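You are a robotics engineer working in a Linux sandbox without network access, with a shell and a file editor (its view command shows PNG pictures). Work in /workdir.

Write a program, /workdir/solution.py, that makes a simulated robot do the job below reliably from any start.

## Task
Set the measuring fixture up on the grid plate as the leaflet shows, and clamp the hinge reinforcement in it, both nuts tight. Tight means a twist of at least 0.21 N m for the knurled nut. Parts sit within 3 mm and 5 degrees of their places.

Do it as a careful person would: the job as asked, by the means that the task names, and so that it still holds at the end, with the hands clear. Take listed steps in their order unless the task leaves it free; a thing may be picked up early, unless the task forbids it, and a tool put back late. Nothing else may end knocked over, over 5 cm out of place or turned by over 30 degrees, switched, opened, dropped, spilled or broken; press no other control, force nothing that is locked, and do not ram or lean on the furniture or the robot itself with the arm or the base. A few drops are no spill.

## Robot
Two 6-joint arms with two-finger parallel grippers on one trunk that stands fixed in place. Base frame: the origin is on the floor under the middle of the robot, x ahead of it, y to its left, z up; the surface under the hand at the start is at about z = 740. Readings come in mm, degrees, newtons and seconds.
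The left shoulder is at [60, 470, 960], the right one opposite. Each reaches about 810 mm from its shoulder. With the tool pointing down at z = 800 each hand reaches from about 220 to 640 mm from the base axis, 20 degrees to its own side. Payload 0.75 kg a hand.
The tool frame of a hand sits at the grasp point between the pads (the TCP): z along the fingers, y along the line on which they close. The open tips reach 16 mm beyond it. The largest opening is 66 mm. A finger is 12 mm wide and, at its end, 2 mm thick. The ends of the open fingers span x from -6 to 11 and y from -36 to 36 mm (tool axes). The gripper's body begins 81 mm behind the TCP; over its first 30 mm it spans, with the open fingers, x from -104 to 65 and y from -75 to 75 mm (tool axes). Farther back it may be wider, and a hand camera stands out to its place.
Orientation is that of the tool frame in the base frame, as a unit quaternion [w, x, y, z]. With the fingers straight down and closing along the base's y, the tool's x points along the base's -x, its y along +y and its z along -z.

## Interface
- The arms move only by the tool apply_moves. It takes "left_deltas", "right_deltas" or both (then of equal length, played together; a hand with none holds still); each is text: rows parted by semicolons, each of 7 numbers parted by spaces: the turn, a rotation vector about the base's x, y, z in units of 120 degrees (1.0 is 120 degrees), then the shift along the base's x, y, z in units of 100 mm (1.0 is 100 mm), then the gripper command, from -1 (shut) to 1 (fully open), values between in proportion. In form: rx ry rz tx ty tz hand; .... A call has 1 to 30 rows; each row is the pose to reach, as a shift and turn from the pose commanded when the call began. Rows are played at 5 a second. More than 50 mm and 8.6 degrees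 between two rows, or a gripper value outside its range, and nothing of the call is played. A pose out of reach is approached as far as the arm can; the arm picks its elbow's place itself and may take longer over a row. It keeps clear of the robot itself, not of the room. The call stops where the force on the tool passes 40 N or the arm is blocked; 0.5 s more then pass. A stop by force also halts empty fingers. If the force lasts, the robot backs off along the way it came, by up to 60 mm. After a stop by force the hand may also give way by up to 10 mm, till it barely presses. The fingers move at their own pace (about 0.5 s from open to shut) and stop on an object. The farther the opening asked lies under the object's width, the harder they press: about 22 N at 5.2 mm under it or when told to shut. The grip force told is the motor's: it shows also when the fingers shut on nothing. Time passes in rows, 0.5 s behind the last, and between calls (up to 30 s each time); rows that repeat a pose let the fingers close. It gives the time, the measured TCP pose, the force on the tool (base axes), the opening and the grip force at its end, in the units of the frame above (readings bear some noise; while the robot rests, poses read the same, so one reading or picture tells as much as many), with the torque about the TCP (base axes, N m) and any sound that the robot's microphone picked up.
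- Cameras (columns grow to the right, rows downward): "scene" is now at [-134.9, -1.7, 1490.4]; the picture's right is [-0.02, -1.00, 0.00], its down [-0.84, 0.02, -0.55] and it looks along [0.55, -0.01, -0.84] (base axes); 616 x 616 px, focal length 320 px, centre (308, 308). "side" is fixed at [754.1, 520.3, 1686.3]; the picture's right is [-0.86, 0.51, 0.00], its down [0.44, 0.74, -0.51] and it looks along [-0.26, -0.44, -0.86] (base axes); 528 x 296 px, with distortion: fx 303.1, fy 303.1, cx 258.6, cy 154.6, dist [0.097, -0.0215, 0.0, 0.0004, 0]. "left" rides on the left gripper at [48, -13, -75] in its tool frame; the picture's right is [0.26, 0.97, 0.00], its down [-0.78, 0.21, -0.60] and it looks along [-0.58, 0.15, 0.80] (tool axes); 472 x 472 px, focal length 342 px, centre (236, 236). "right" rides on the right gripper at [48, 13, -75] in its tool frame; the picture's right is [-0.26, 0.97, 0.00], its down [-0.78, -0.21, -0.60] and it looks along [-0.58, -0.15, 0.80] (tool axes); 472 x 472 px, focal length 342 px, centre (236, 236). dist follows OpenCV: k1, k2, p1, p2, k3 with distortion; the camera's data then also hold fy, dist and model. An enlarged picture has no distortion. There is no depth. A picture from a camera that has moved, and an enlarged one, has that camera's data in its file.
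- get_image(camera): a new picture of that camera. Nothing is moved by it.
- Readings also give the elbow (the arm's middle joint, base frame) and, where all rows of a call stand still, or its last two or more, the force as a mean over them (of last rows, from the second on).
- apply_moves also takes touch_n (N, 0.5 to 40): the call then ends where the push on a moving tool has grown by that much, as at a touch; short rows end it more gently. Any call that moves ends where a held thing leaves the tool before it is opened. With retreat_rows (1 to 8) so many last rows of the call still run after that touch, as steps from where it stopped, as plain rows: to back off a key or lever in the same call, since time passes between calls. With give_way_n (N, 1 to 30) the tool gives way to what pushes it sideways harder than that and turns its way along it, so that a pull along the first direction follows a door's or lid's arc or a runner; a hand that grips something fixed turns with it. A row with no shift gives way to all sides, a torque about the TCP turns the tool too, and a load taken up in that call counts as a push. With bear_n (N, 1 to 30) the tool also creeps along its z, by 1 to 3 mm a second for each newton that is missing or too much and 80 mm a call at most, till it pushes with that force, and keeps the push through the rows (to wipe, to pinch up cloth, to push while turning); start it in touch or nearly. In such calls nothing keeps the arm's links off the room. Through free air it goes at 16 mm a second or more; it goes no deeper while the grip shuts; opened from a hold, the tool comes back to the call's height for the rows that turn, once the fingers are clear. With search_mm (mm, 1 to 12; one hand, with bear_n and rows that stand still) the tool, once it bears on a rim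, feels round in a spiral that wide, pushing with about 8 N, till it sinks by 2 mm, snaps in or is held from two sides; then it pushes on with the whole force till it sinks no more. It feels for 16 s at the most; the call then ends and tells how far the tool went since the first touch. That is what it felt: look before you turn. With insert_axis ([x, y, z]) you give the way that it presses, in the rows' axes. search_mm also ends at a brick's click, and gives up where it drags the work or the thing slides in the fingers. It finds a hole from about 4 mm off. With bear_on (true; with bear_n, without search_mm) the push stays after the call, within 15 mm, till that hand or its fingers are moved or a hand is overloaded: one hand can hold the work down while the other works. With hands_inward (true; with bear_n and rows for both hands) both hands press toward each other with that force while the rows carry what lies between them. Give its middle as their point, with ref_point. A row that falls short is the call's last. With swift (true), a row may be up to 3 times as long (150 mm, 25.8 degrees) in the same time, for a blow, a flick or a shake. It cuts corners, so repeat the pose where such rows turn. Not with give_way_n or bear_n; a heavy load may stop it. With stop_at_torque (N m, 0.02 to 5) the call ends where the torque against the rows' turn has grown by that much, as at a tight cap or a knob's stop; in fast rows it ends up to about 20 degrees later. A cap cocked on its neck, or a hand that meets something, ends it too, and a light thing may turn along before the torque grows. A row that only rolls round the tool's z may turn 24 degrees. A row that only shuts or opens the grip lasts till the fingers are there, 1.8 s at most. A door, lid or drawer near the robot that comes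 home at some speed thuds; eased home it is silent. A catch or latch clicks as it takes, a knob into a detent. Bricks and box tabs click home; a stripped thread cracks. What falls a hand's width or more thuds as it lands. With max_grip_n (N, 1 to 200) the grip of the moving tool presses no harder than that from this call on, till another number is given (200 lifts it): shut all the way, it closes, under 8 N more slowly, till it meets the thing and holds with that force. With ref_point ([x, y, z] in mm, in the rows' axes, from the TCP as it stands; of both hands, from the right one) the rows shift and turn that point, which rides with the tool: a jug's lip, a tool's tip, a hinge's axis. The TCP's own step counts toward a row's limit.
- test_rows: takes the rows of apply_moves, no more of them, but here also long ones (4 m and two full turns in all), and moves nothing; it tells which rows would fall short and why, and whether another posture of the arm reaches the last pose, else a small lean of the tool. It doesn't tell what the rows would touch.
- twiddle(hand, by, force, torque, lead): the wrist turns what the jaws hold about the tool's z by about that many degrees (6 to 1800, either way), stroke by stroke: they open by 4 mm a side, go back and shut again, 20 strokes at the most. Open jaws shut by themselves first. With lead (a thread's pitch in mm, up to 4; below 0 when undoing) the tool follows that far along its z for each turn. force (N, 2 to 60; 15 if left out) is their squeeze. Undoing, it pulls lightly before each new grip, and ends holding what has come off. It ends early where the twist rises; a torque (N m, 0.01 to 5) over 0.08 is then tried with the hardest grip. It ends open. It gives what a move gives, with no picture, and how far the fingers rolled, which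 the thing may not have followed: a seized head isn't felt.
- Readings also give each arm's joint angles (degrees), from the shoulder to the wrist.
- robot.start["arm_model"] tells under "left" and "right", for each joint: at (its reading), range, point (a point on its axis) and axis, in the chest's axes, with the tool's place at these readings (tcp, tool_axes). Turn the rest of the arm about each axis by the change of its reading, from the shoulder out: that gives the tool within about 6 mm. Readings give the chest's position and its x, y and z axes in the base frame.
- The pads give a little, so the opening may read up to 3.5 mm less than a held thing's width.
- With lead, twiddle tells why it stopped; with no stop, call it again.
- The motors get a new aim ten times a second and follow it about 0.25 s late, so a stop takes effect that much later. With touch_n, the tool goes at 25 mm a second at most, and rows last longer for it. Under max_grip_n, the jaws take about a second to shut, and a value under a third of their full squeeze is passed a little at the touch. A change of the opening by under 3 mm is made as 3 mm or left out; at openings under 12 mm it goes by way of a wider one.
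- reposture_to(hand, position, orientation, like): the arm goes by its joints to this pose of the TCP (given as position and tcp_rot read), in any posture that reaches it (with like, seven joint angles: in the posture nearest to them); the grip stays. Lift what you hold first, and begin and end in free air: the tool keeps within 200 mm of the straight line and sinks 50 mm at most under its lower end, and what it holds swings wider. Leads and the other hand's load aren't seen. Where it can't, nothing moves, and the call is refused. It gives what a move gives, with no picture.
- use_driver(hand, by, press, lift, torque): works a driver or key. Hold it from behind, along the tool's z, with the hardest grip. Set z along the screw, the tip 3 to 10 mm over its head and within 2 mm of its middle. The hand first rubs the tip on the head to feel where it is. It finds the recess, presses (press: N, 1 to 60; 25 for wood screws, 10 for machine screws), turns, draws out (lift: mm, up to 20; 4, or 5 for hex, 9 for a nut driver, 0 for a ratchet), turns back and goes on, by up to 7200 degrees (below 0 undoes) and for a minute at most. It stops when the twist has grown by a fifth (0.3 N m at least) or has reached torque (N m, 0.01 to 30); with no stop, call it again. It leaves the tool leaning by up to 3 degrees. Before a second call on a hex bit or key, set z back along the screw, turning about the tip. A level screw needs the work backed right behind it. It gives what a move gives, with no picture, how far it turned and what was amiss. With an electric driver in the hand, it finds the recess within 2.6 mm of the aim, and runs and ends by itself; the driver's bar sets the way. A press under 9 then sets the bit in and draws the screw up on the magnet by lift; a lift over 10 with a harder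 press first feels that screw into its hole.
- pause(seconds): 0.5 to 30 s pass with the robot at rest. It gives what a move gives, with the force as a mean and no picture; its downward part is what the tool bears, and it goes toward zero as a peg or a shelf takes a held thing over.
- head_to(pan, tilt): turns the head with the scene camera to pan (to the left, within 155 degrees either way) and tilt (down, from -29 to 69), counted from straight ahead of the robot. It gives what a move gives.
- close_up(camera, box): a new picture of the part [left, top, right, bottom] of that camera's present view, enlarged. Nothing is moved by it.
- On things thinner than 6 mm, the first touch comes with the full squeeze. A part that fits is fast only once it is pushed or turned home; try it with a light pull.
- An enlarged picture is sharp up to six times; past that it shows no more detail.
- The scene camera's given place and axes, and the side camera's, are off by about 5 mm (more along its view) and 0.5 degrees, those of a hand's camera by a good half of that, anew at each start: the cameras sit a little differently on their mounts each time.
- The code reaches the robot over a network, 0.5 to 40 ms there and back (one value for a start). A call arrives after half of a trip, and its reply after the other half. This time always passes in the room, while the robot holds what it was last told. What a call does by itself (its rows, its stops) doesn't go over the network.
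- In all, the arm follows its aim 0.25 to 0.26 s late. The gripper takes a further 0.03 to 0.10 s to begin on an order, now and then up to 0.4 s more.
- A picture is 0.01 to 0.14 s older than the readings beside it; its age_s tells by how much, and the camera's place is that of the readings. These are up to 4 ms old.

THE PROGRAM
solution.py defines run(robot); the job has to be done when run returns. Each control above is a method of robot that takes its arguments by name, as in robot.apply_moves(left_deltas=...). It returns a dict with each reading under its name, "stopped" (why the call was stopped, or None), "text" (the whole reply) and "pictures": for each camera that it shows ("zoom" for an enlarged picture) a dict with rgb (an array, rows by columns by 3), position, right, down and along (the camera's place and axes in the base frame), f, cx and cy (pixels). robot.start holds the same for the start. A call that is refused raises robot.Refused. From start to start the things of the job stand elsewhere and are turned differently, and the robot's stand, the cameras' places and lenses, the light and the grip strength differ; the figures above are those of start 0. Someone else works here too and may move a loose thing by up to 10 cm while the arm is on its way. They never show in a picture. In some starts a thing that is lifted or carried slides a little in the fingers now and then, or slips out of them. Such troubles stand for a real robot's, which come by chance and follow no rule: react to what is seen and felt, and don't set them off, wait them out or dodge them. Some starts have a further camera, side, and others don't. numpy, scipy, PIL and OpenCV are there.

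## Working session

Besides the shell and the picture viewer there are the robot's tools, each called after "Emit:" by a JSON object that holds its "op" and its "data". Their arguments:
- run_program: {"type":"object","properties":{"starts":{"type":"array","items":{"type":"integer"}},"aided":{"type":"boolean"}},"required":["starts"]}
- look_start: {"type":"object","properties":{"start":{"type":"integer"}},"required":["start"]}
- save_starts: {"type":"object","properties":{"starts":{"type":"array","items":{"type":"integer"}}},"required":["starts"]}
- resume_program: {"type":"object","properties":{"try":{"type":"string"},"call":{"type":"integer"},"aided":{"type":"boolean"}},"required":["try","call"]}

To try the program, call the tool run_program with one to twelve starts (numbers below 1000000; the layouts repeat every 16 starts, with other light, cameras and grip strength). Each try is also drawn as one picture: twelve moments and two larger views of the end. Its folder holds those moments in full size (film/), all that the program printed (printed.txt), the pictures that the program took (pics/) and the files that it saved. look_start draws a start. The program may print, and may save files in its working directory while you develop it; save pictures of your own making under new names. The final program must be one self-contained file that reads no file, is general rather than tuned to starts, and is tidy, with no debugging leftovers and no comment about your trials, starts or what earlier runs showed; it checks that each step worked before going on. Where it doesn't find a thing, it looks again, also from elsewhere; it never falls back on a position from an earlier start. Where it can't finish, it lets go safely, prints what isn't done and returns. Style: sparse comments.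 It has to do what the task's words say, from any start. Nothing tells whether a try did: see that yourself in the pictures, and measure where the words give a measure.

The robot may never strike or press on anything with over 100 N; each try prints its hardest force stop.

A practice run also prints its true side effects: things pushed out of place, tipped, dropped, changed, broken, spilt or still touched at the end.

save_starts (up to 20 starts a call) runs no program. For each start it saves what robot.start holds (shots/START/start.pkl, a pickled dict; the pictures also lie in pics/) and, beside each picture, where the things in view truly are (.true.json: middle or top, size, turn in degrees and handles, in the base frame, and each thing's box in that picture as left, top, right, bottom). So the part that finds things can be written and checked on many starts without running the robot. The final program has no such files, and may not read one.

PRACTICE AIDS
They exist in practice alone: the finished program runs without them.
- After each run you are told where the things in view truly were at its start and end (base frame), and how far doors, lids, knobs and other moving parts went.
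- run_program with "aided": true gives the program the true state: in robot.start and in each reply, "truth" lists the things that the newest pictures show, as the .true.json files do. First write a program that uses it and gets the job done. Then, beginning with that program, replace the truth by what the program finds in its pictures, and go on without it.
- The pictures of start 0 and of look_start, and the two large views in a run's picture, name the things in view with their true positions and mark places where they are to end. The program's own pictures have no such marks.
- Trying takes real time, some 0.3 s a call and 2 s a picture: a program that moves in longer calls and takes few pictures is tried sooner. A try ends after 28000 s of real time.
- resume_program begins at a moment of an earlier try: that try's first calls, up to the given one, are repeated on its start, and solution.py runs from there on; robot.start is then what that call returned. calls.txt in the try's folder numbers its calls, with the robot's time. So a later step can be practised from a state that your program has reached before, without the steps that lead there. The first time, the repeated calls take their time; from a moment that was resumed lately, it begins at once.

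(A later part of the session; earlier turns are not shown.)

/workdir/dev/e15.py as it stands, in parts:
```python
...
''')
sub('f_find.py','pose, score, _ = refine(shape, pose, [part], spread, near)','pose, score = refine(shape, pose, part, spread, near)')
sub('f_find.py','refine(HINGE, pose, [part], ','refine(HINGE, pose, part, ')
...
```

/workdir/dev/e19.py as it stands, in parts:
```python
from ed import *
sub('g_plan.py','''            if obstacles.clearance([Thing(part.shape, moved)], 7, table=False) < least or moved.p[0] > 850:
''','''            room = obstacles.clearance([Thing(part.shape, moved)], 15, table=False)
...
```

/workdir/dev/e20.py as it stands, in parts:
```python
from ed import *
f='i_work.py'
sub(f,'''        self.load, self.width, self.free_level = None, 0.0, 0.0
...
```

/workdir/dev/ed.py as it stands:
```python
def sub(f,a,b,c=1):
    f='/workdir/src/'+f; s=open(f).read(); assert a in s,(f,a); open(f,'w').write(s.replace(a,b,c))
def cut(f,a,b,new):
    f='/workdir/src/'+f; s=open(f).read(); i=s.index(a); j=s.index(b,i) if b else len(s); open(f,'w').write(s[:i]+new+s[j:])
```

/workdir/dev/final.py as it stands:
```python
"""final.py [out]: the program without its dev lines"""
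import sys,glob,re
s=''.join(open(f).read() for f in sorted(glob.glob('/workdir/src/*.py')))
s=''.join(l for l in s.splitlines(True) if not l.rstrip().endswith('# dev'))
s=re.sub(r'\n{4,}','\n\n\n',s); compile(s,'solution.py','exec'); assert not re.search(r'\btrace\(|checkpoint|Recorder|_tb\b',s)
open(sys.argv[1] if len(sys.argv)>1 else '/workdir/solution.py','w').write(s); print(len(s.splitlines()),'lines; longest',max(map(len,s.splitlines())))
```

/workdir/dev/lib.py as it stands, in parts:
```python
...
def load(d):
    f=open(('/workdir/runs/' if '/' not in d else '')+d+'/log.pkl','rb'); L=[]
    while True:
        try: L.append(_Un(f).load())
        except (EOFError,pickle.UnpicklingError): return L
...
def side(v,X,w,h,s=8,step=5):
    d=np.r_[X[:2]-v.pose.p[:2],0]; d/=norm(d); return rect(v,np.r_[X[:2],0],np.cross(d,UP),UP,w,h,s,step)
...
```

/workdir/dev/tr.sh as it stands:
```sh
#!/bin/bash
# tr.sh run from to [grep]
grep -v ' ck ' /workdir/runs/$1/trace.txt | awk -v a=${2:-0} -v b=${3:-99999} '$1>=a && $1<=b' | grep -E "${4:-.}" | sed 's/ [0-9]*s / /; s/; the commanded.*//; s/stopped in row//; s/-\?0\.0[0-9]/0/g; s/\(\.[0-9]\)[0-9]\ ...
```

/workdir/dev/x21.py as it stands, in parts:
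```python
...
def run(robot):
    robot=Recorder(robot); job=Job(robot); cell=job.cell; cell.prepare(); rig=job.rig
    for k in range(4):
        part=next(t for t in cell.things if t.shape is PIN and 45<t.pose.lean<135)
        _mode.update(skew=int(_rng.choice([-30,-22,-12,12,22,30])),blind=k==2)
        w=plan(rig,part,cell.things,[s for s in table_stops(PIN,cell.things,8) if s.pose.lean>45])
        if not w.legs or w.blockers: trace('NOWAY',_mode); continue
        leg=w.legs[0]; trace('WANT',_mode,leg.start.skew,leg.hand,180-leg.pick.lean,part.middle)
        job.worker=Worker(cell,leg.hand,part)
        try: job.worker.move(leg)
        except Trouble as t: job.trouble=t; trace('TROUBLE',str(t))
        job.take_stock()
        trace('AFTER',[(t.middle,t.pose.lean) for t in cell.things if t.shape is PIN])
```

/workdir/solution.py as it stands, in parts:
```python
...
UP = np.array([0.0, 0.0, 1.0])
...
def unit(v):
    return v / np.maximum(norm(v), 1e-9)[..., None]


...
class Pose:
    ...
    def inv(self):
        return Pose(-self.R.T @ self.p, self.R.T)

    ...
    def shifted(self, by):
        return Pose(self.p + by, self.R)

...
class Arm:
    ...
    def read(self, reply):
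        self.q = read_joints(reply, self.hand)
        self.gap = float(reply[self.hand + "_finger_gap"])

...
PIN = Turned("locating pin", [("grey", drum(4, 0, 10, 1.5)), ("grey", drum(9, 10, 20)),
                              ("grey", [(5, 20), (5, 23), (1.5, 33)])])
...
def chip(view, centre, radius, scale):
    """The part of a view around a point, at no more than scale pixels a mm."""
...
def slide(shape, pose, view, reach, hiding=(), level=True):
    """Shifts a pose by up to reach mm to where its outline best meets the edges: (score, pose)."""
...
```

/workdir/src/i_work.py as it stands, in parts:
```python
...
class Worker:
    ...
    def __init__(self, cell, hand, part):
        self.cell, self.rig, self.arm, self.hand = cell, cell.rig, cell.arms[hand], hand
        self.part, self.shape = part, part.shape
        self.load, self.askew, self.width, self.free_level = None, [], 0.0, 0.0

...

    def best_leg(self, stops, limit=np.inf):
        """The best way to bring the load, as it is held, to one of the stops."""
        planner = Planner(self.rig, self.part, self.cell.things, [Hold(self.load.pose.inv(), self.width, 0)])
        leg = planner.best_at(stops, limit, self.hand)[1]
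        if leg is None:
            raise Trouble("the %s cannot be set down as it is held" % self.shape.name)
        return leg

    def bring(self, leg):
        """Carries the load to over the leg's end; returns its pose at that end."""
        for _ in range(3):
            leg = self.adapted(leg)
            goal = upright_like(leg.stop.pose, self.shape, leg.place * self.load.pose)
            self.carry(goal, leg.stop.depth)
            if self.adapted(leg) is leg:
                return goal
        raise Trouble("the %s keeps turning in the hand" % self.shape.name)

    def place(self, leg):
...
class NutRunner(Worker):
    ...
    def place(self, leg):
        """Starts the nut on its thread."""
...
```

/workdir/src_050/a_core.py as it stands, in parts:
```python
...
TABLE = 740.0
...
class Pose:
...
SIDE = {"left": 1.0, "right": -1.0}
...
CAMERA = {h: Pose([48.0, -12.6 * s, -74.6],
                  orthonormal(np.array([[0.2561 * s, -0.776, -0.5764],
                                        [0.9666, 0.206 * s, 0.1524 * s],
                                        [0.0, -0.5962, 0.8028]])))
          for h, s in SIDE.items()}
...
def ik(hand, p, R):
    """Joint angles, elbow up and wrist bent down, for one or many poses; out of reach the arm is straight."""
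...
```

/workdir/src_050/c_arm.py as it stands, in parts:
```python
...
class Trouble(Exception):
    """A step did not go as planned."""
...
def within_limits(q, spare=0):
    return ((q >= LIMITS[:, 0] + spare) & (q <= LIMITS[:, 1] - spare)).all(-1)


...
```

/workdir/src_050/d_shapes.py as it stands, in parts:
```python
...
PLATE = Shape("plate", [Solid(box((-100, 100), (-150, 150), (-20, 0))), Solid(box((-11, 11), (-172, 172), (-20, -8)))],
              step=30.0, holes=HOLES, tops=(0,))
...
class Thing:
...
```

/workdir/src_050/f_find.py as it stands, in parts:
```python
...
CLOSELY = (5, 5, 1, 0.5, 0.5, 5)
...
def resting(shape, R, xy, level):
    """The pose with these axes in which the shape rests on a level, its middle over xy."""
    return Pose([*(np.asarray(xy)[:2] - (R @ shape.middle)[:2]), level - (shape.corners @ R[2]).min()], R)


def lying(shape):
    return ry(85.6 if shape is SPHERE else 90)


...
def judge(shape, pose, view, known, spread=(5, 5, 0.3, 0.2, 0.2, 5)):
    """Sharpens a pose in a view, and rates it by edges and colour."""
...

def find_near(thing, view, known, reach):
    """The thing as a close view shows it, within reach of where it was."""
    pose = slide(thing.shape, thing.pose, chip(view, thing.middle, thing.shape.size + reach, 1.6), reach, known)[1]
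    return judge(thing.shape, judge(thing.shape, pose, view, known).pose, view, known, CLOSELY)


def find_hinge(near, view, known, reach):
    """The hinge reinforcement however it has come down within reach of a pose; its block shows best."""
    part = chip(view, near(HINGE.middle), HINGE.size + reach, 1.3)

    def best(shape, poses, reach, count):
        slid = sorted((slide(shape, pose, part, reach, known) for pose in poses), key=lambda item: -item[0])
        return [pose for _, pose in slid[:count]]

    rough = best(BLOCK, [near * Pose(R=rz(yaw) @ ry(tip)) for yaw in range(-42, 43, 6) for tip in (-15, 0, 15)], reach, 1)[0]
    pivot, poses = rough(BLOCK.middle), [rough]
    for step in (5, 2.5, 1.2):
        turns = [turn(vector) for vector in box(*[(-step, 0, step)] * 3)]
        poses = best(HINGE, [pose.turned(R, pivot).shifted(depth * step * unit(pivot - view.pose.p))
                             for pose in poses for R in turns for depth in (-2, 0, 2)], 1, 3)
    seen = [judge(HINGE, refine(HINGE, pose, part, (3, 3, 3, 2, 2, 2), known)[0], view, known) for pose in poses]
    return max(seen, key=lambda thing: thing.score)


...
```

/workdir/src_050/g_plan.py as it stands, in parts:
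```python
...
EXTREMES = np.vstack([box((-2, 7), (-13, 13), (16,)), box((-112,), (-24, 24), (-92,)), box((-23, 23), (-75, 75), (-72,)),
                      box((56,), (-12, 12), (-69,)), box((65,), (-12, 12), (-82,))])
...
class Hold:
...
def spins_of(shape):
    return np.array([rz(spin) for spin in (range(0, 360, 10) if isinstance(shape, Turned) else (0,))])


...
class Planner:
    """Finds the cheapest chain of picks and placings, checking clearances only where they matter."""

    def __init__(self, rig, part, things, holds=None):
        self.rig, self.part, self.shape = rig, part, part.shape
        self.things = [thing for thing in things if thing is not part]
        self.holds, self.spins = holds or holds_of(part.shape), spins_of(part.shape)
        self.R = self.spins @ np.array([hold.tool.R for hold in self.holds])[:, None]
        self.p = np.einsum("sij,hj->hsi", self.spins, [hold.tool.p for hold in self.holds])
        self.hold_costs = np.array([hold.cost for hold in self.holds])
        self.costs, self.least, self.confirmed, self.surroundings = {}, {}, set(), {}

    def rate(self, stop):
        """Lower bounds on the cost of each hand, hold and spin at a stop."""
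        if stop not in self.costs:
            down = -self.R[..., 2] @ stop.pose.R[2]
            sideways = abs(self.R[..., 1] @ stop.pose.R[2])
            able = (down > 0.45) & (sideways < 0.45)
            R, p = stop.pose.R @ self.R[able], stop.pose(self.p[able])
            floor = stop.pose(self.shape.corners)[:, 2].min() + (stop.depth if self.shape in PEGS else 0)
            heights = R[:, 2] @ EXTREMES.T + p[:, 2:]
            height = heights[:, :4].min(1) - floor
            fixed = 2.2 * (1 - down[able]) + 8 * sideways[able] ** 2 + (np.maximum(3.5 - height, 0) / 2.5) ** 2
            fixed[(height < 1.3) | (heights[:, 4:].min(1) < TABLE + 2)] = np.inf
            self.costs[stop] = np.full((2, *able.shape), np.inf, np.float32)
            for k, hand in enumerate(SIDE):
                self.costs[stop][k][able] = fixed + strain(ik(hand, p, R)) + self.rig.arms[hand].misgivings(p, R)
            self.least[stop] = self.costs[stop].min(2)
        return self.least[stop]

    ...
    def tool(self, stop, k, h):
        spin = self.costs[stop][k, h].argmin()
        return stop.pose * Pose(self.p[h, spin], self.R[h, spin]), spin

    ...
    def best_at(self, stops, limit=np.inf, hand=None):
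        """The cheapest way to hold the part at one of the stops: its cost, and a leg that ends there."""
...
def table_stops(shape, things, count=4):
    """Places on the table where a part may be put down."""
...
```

```bash
cd /workdir && cat > dev/e21.py <<'E'
from ed import *
sub('g_plan.py','''    def __init__(self, rig, part, things, holds=None):
        self.rig, self.part, self.shape = rig, part, part.shape
''','''    def __init__(self, rig, part, things, holds=None, tip_room=1.3):
        self.rig, self.part, self.shape, self.tip_room = rig, part, part.shape, tip_room
''')
sub('g_plan.py','fixed[(height < 1.3) |','fixed[(height < self.tip_room) |')
sub('i_work.py','[Hold(self.load.pose.inv(), self.width, 0)])','[Hold(self.load.pose.inv(), self.width, 0)], tip_room=-1)')
cut('f_find.py','def find_near(','def find_hinge(','''def find_near(thing, view, known, reach):
    """The thing as a close view shows it, within reach of where it was."""
    def sharpen(pose):
        return judge(thing.shape, judge(thing.shape, pose, view, known).pose, view, known, CLOSELY)

    seen = sharpen(slide(thing.shape, thing.pose, chip(view, thing.middle, thing.shape.size + reach, 1.6), reach, known)[1])
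    if thing.shape is PIN and 45 < seen.pose.lean < 135 and seen.score < 0.5:
        # Bright steel mirrors the table, so its shadow and its gleam can pass for its sides.
        across = unit(np.cross(UP, seen.pose.R[:, 2]))
        seen = max([seen] + [sharpen(seen.pose.shifted(by * across)) for by in (-3, -1.5, 1.5, 3)], key=lambda guess: guess.score)
    return seen


''')
E
cd dev && python3 e21.py && cd .. && sed -i 's/for k in range(4):/for k in range(3):/; s/blind=k==2/blind=False/' dev/x21.py && python3 dev/build.py rec.py x21.py && python3 -c "import ast;ast.parse(open('solution.py').read())"
```

```text
2995 lines
```

Emit:
{"op": "run_program", "data": {"starts": [2,13], "aided": true}}

```text
start 2: the program ran to its end; ended at 226 s after 180 calls; force stops 0; side effects: none; picture: runs/052_start2/film.png
truly, at the start (base frame, mm): short gold column middle [749.0, 346.0, 762.0], turned -12.0 degrees; locating pin middle [452.0, 515.0, 749.0], turned -172.0 degrees; short gold column middle [360.0, 295.0, 762.0], turned -90.0 degrees; rest pad middle [353.0, 412.0, 750.0], turned -76.0 degrees; tall blue column middle [324.0, 155.0, 772.0], turned -90.0 degrees; locating pin middle [568.0, 233.0, 757.0], turned -25.0 degrees; tall blue column middle [308.0, 222.0, 772.0], turned 164.0 degrees; rest pad middle [349.0, 371.0, 750.0], turned -153.0 degrees; reference sphere middle [547.0, 301.0, 751.0], turned -176.0 degrees; reference sphere middle [748.0, 288.0, 776.0], turned 117.0 degrees; hinge reinforcement middle [617.0, -255.0, 755.0], turned -147.0 degrees; short black spacer middle [551.0, -125.0, 761.0], turned 51.0 degrees; clamp finger middle [403.0, -167.0, 745.0], turned -165.0 degrees; long white spacer middle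 [499.0, -387.0, 771.0], turned 66.0 degrees; clamp finger middle [436.0, -343.0, 745.0], turned -17.0 degrees; knurled nut middle [350.0, -22.0, 748.0], turned -154.0 degrees
truly, at the end (base frame, mm): short gold column middle [749.0, 346.0, 762.0], turned -12.0 degrees; locating pin middle [354.0, 98.0, 749.0], turned 180.0 degrees; short gold column middle [360.0, 295.0, 762.0], turned -90.0 degrees; rest pad middle [353.0, 412.0, 750.0], turned -76.0 degrees; tall blue column middle [324.0, 155.0, 772.0], turned -90.0 degrees; locating pin middle [568.0, 233.0, 757.0], turned -25.0 degrees; tall blue column middle [308.0, 222.0, 772.0], turned 164.0 degrees; rest pad middle [349.0, 371.0, 750.0], turned -153.0 degrees; reference sphere middle [547.0, 301.0, 751.0], turned -176.0 degrees; reference sphere middle [748.0, 288.0, 776.0], turned 117.0 degrees; hinge reinforcement middle [617.0, -255.0, 755.0], turned -147.0 degrees; short black spacer middle [551.0, -125.0, 761.0], turned 51.0 degrees; clamp finger middle [403.0, -167.0, 745.0], turned -165.0 degrees; long white spacer middle [499.0, -387.0, 771.0], turned 66.0 degrees; clamp finger middle [436.0, -343.0, 745.0], turned -17.0 degrees; knurled nut middle [350.0, -22.0, 748.0], turned -154.0 degrees

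start 13: the program ran to its end; ended at 195 s after 137 calls; force stops 0; side effects: none; picture: runs/052_start13/film.png
truly, at the start (base frame, mm): short gold column middle [520.0, 416.0, 762.0], turned 35.0 degrees; locating pin middle [358.0, 202.0, 749.0], turned 88.0 degrees; short gold column middle [331.0, 342.0, 762.0], turned 61.0 degrees; rest pad middle [449.0, 243.0, 750.0], turned -47.0 degrees; tall blue column middle [499.0, 252.0, 751.0], turned -4.0 degrees; locating pin middle [701.0, 401.0, 757.0], turned 115.0 degrees; tall blue column middle [471.0, 512.0, 772.0], turned -33.0 degrees; rest pad middle [658.0, 193.0, 750.0], turned -31.0 degrees; reference sphere middle [565.0, 497.0, 776.0], turned 30.0 degrees; reference sphere middle [516.0, 508.0, 776.0], turned 103.0 degrees; hinge reinforcement middle [634.0, -326.0, 755.0], turned 172.0 degrees; short black spacer middle [418.0, -138.0, 761.0], turned 98.0 degrees; clamp finger middle [533.0, -189.0, 745.0], turned 38.0 degrees; long white spacer middle [353.0, 30.0, 771.0], turned -59.0 degrees; clamp finger middle [284.0, -81.0, 745.0], turned 122.0 degrees; knurled nut middle [509.0, -434.0, 748.0], turned 0.0 degrees
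truly, at the end (base frame, mm): short gold column middle [520.0, 416.0, 762.0], turned 35.0 degrees; locating pin middle [354.0, 174.0, 749.0], turned 30.0 degrees; short gold column middle [331.0, 342.0, 762.0], turned 61.0 degrees; rest pad middle [449.0, 243.0, 750.0], turned -47.0 degrees; tall blue column middle [499.0, 252.0, 751.0], turned -4.0 degrees; locating pin middle [701.0, 401.0, 757.0], turned 115.0 degrees; tall blue column middle [471.0, 512.0, 772.0], turned -33.0 degrees; rest pad middle [658.0, 193.0, 750.0], turned -31.0 degrees; reference sphere middle [565.0, 497.0, 776.0], turned 30.0 degrees; reference sphere middle [516.0, 508.0, 776.0], turned 103.0 degrees; hinge reinforcement middle [634.0, -326.0, 755.0], turned 172.0 degrees; short black spacer middle [418.0, -138.0, 761.0], turned 98.0 degrees; clamp finger middle [533.0, -189.0, 745.0], turned 38.0 degrees; long white spacer middle [353.0, 30.0, 771.0], turned -59.0 degrees; clamp finger middle [284.0, -81.0, 745.0], turned 122.0 degrees; knurled nut middle [509.0, -434.0, 748.0], turned 0.0 degrees
```

```bash
cd /workdir && for s in 2 13; do bash dev/tr.sh 052_start$s 50 999 'WANT|look|TROUB|ASKEW|AFTER|NOWAY|found|inspect|searched'; echo; done
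```

```text
59 found 17 0 ()
59 WANT {'blind': False, 'skew': 12} 12 left 5.0 [455 516 749]
61 look [0 0.3 0.7] 177.9 0.5
64 look [0 0 0.3] -173.6 0.6
73 ASKEW -1.4
76 ASKEW -1.5
83 look [-0.3 -1.2 0.2] -179.6 0.5
87 AFTER (([570 234 757] 0) ([305 50.0 749] 90))
87 WANT {'blind': False, 'skew': 30} 30 left 0 [305 50.0 749]
89 look [-0.3 -1.0 0.1] -14.8 0.5
92 look [0.2 -0.2 -0.2] 177.8 0.6
99 ASKEW 29.7
101 ASKEW 29.9
108 look [1.8 -1.4 0] -12.4 0.5
108 TROUBLE the locating pin sat askew in the hand
108 AFTER (([570 234 757] 0) ([355 100 749] 90))
108 WANT {'blind': False, 'skew': 30} 30 left 0 [355 100 749]
110 look [1.8 -1.1 0.4] 177.0 0.5
113 look [0.5 -0.2 -0.3] -5.8 0.5
123 ASKEW 29.8
123 TROUBLE the locating pin cannot be set down as it is held
124 ASKEW 30
124 TROUBLE again <run_path>.Trouble: the locating pin cannot be set down as it is held
125 ASKEW 30
125 TROUBLE again <run_path>.Trouble: the locating pin cannot be set down as it is held
126 ASKEW 30.1
126 TROUBLE again <run_path>.Trouble: the locating pin cannot be set down as it is held
127 ASKEW 30.1
127 TROUBLE again <run_path>.Trouble: the locating pin cannot be set down as it is held
139 inspect locating pin [3.4 5.8 5.7] 91.5 12.4 0.1
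151 found 0 0 ()
153 inspect locating pin [4.2 4.2 5.9] 91.2 10.7 0.1
161 look around [349 95.1 760] 3
165 searched False locating pin [352 94.6 749] 55.4 0.2 0.2
166 searched False locating pin [352 101 752] 61.1 0.3 0.3
166 look around [464 186 760] 2
170 searched False locating pin [365 102 750] 117.6 0.3 0.1
170 look around [442 211 760] 2
173 look around [445 210 760] 1
176 look around [365 103 750] 0
180 searched False locating pin [355 100.0 749] 90 0.6 0.6
180 AFTER (([570 234 757] 0) ([356 99.8 749] 90))

59 found 17 0 ()
59 WANT {'blind': False, 'skew': 12} 12 left 5.0 [360 200 749]
61 look [0 0 0.4] 1.8 0.6
64 look [-0.1 0.3 0] -9.5 0.4
77 ASKEW 0.1
79 ASKEW 0.3
86 look [-0.5 -0.4 0.1] -0.2 0.5
90 AFTER (([703 399 756] 0) ([330 100 749] 90))
90 WANT {'blind': False, 'skew': 30} 30 left 0 [330 100 749]
92 look [-0.5 -0.3 0.2] 0.6 0.5
95 look [0 0 -0.1] -2.0 0.6
103 ASKEW -30.2
105 ASKEW -30
112 look [-0.5 0.4 0] 5.4 0.6
112 TROUBLE the locating pin sat askew in the hand
112 AFTER (([703 399 756] 0) ([280 50.0 749] 90))
112 WANT {'blind': False, 'skew': -12} -12 left 0 [280 50.0 749]
114 look [-0.3 0.2 -0.3] 0.3 0.6
117 look [-0.2 0.2 -0.1] -2.5 0.6
124 ASKEW -0.6
126 ASKEW -0.5
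133 look [1.0 -2.1 0.2] 1.0 0.5
137 AFTER (([703 399 756] 0) ([355 175 749] 90))
```

```bash
cd /workdir && grep -n "def spins_of" -A12 src/g_plan.py; cat > dev/dbg5.py <<'E'
from lib import *
for run,n in (('052_start2','123'),('052_start2','99'),('051_start13','73')):
  for l in load(run):
    if l[0]=='view' and l[1].split()[0]==n and 'in hand' in l[1]:
        pose=l[3][0][1]; tool=l[2]['pose']*CAMERA['left'].inv(); held=tool.inv()*pose
        print(l[1],'held mid',held(PIN.middle),'axis',held.R[:,2],'tool lean',180-tool.lean)
        H=held.inv(); sp=spins_of(PIN); R0=sp@H.R; p0=sp@H.p
        stop=resting(PIN,lying(PIN),[400,200],TABLE)
        down=-R0[...,2]@stop.R[2]; side=abs(R0[...,1]@stop.R[2]); able=(down>.45)&(side<.45)
        R,p=stop.R@R0[able],stop(p0[able]); h=R[:,2]@EXTREMES.T+p[:,2:]
        print(len(sp),down[able],side[able],h[:,:4].min(1)-TABLE,h[:,4:].min(1)-TABLE)
E
cd dev && python3 dbg5.py; cd ..; bash dev/tr.sh 052_start2 108 137 .; grep -n "^EXTREMES" -A3 src/*.py
```

```text
135:def spins_of(shape):
136-    return np.array([rz(spin) for spin in (range(0, 360, 10) if isinstance(shape, Turned) else (0,))])
137-
138-
139-# ---------------------------------------------------------------- planning a part's way
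140-
141-BLOCKED = 9.0
142-
143-
144-@dataclass(eq=False)
145-class Stop:
146-    """Where a part is taken, or let go to sink by drop; it comes free of it when raised by depth.
147-
123 176s in hand 0.64 [-1.1 -0.2 -3.0] [0.08 0.1 29.9] held mid [ 0.24 -0.32  8.19] axis [ 0.87  0.5  -0.  ] tool lean 0.5470061551262688
36 [1.   0.98 0.94 0.87 0.87 0.94 0.99] [0.   0.15 0.3  0.44 0.43 0.29 0.15] [ 1.14 -0.93 -2.7  -4.12 -4.93 -3.23 -1.17] [86.05 74.42 57.85 39.79 40.62 58.54 74.95]
99 150s in hand 0.54 [-1.3 -0.2 -1.4] [0.1 0.2 29.8] held mid [ 0.   -0.26 10.51] axis [ 0.87  0.5  -0.01] tool lean 0.1912871198031496
36 [1.   0.99 0.94 0.87 0.86 0.94 0.98] [0.   0.15 0.3  0.43 0.43 0.3  0.15] [ 3.45  1.42 -0.44 -2.01 -3.05 -1.17  1.03] [88.13 77.07 60.46 42.28 42.09 60.25 76.85]
73 119s in hand 0.64 [0.2 -0.4 -1.4] [-2.7 0.2 29.7] held mid [ 0.23 -1.5   9.39] axis [-0.86 -0.5  -0.08] tool lean 4.603001924234519
36 [1.   0.99 0.95 0.88 0.85 0.93 0.98] [0.01 0.16 0.31 0.44 0.42 0.29 0.14] [ 2.09  0.56 -1.44 -3.12 -3.46 -1.82  0.16] [87.37 77.19 61.25 43.72 38.28 56.87 74.01]
108 look [1.8 -1.4 0] -12.4 0.5
108 TROUBLE the locating pin sat askew in the hand
108 AFTER (([570 234 757] 0) ([355 100 749] 90))
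108 WANT {'blind': False, 'skew': 30} 30 left 0 [355 100 749]
110 look [1.8 -1.1 0.4] 177.0 0.5
113 look [0.5 -0.2 -0.3] -5.8 0.5
115 settle [-0.2 1.0 0]
117 settle [0 0.1 0]
120 grasp [4.4 -0.2 10.5] 18.8 30.1
123 in hand 0.6 [-1.1 -0.2 -3.0] [0 0.1 29.9]
123 ASKEW 29.8
123 span (10)
123 TROUBLE the locating pin cannot be set down as it is held
124 in hand 0.6 [0 0 -0.1] [0 -0.1 0.1]
124 ASKEW 30
124 TROUBLE again <run_path>.Trouble: the locating pin cannot be set down as it is held
125 in hand 0.6 [0 0 0] [0 0 0]
125 ASKEW 30
125 TROUBLE again <run_path>.Trouble: the locating pin cannot be set down as it is held
126 in hand 0.6 [0 0 0] [0 0 0.2]
126 ASKEW 30.1
126 TROUBLE again <run_path>.Trouble: the locating pin cannot be set down as it is held
127 in hand 0.7 [0 0 0] [0 0 0]
127 ASKEW 30.1
127 TROUBLE again <run_path>.Trouble: the locating pin cannot be set down as it is held
src/g_plan.py:79:EXTREMES = np.vstack([box((-2, 7), (-13, 13), (16,)), box((-112,), (-24, 24), (-92,)), box((-23, 23), (-75, 75), (-72,)),
src/g_plan.py-80-                      box((56,), (-12, 12), (-69,)), box((65,), (-12, 12), (-82,))])
src/g_plan.py-81-
src/g_plan.py-82-
```

```bash
cd /workdir && cat > dev/e22.py <<'E'
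from ed import *
sub('g_plan.py','''    def __init__(self, rig, part, things, holds=None, tip_room=1.3):
        self.rig, self.part, self.shape, self.tip_room = rig, part, part.shape, tip_room
''','''    def __init__(self, rig, part, things, holds=None):
        self.rig, self.part, self.shape = rig, part, part.shape
''')
sub('g_plan.py','fixed[(height < self.tip_room) |','fixed[(height < 1.3) |')
cut('i_work.py','    def best_leg(','    def bring(','''    def best_leg(self, stops, limit=np.inf):
        """The best way to bring the load, as it is held, to one of the stops; if need be, with no room under the fingertips."""
        for slack in (0, 2.5):
            hold = Hold(self.load.pose.shifted(slack * UP).inv(), self.width, 0)
            leg = Planner(self.rig, self.part, self.cell.things, [hold]).best_at(stops, limit, self.hand)[1]
            if leg:
                return leg
        raise Trouble("the %s cannot be set down as it is held" % self.shape.name)

''')
E
cd dev && python3 e22.py && grep -n "class Leg" -B1 -A10 ../src/g_plan.py && cat > dbg6.py <<'E'
from lib import *
class A:
    def __init__(s,h): s.hand=h
    def misgivings(s,p,R): return 0
    def joints(s,pose,spare=0):
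        q=ik(s.hand,pose.p,pose.R); return q if within_limits(q,spare) else None
class Rg: arms={h:A(h) for h in SIDE}
for run,n in (('052_start2','123'),('052_start2','99'),('051_start13','73')):
  for l in load(run):
    if l[0]=='view' and l[1].split()[0]==n and 'in hand' in l[1]:
        pose=l[3][0][1]; tool=l[2]['pose']*CAMERA['left'].inv(); held=tool.inv()*pose
        things=[Thing(PLATE,Pose([530,0,760]),placed=True)]
        for slack in (0,2.5):
            c,leg=Planner(Rg,Thing(PIN,pose),things,[Hold(held.shifted(slack*UP).inv(),18,0)]).best_at(table_stops(PIN,things,8),np.inf,'left')
            print(run,n,slack,c,leg and (leg.stop.pose.lean,180-leg.place.lean))
E
python3 dbg6.py
```

```text
167-@dataclass(eq=False)
168:class Leg:
169-    hand: str
170-    hold: Hold
171-    pick: Pose
172-    place: Pose
173-    start: Stop
174-    stop: Stop
175-
176-
177-@dataclass(eq=False)
178-class Way:
052_start2 123 0 inf None
052_start2 123 2.5 8.003268700317673 (np.float64(90.0), np.float64(0.1937282771779394))
052_start2 99 0 8.003575867019205 (np.float64(90.0), np.float64(0.37259060102104513))
052_start2 99 2.5 8.00323329686125 (np.float64(90.0), np.float64(0.37259060102104513))
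051_start13 73 0 8.329902648925781 (np.float64(90.0), np.float64(4.649387578299809))
051_start13 73 2.5 8.011533737182617 (np.float64(90.0), np.float64(4.649387578299809))
```

```bash
cd /workdir && bash dev/tr.sh 051_start13 59 90 . | head -40
```

```text
59 found 17 0 ()
59 WANT {'blind': False, 'skew': 30} 30 left 4.9 [360 201 749]
61 look [0 -0.1 0.4] -0.2 0.5
64 look [0 0 0] -0.3 0.6
66 settle [1.1 -0.4 0]
68 settle [-0.3 0.4 0]
70 grasp [1.4 -0.2 9.6] 18.8 29.9
73 in hand 0.6 [0.2 -0.4 -1.4] [-2.7 0.2 29.7]
73 ASKEW -29.7
73 span (10)
73 TROUBLE the locating pin cannot be set down as it is held
74 in hand 0.6 [0 0 0] [0 0 0.3]
74 ASKEW -30.1
74 TROUBLE again <run_path>.Trouble: the locating pin cannot be set down as it is held
75 in hand 0.6 [0 0 0] [0 0 0]
75 ASKEW -30
75 TROUBLE again <run_path>.Trouble: the locating pin cannot be set down as it is held
76 in hand 0.6 [0 0 0] [0 0 0]
76 ASKEW -30.1
76 TROUBLE again <run_path>.Trouble: the locating pin cannot be set down as it is held
77 in hand 0.6 [0 0 0] [0 0 0]
77 ASKEW -30
77 TROUBLE again <run_path>.Trouble: the locating pin cannot be set down as it is held
```

```bash
cd /workdir && sed -i 's/for slack in (0, 2.5):/for slack in (0, 3):/' src/i_work.py && python3 dev/final.py && python3 dev/lint2.py solution.py; grep -c "trace\|# dev\|Recorder\|truth\|open(" solution.py; grep -n "trace\|# dev\|Recorder\|truth\|[^_]open(" solution.py | head; awk 'length>135' solution.py | wc -l; diff final_050.py solution.py | grep -c '^[<>]'; python3 -c "
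import runpy; m=runpy.run_path('solution.py'); print('ok', 'run' in m)"; cp solution.py final_053.py; rm -rf src_053; cp -r src src_053
```

```text
2873 lines; longest 131
unused in edges {'eye'}
attrs never read set()
0
0
58
ok True
```

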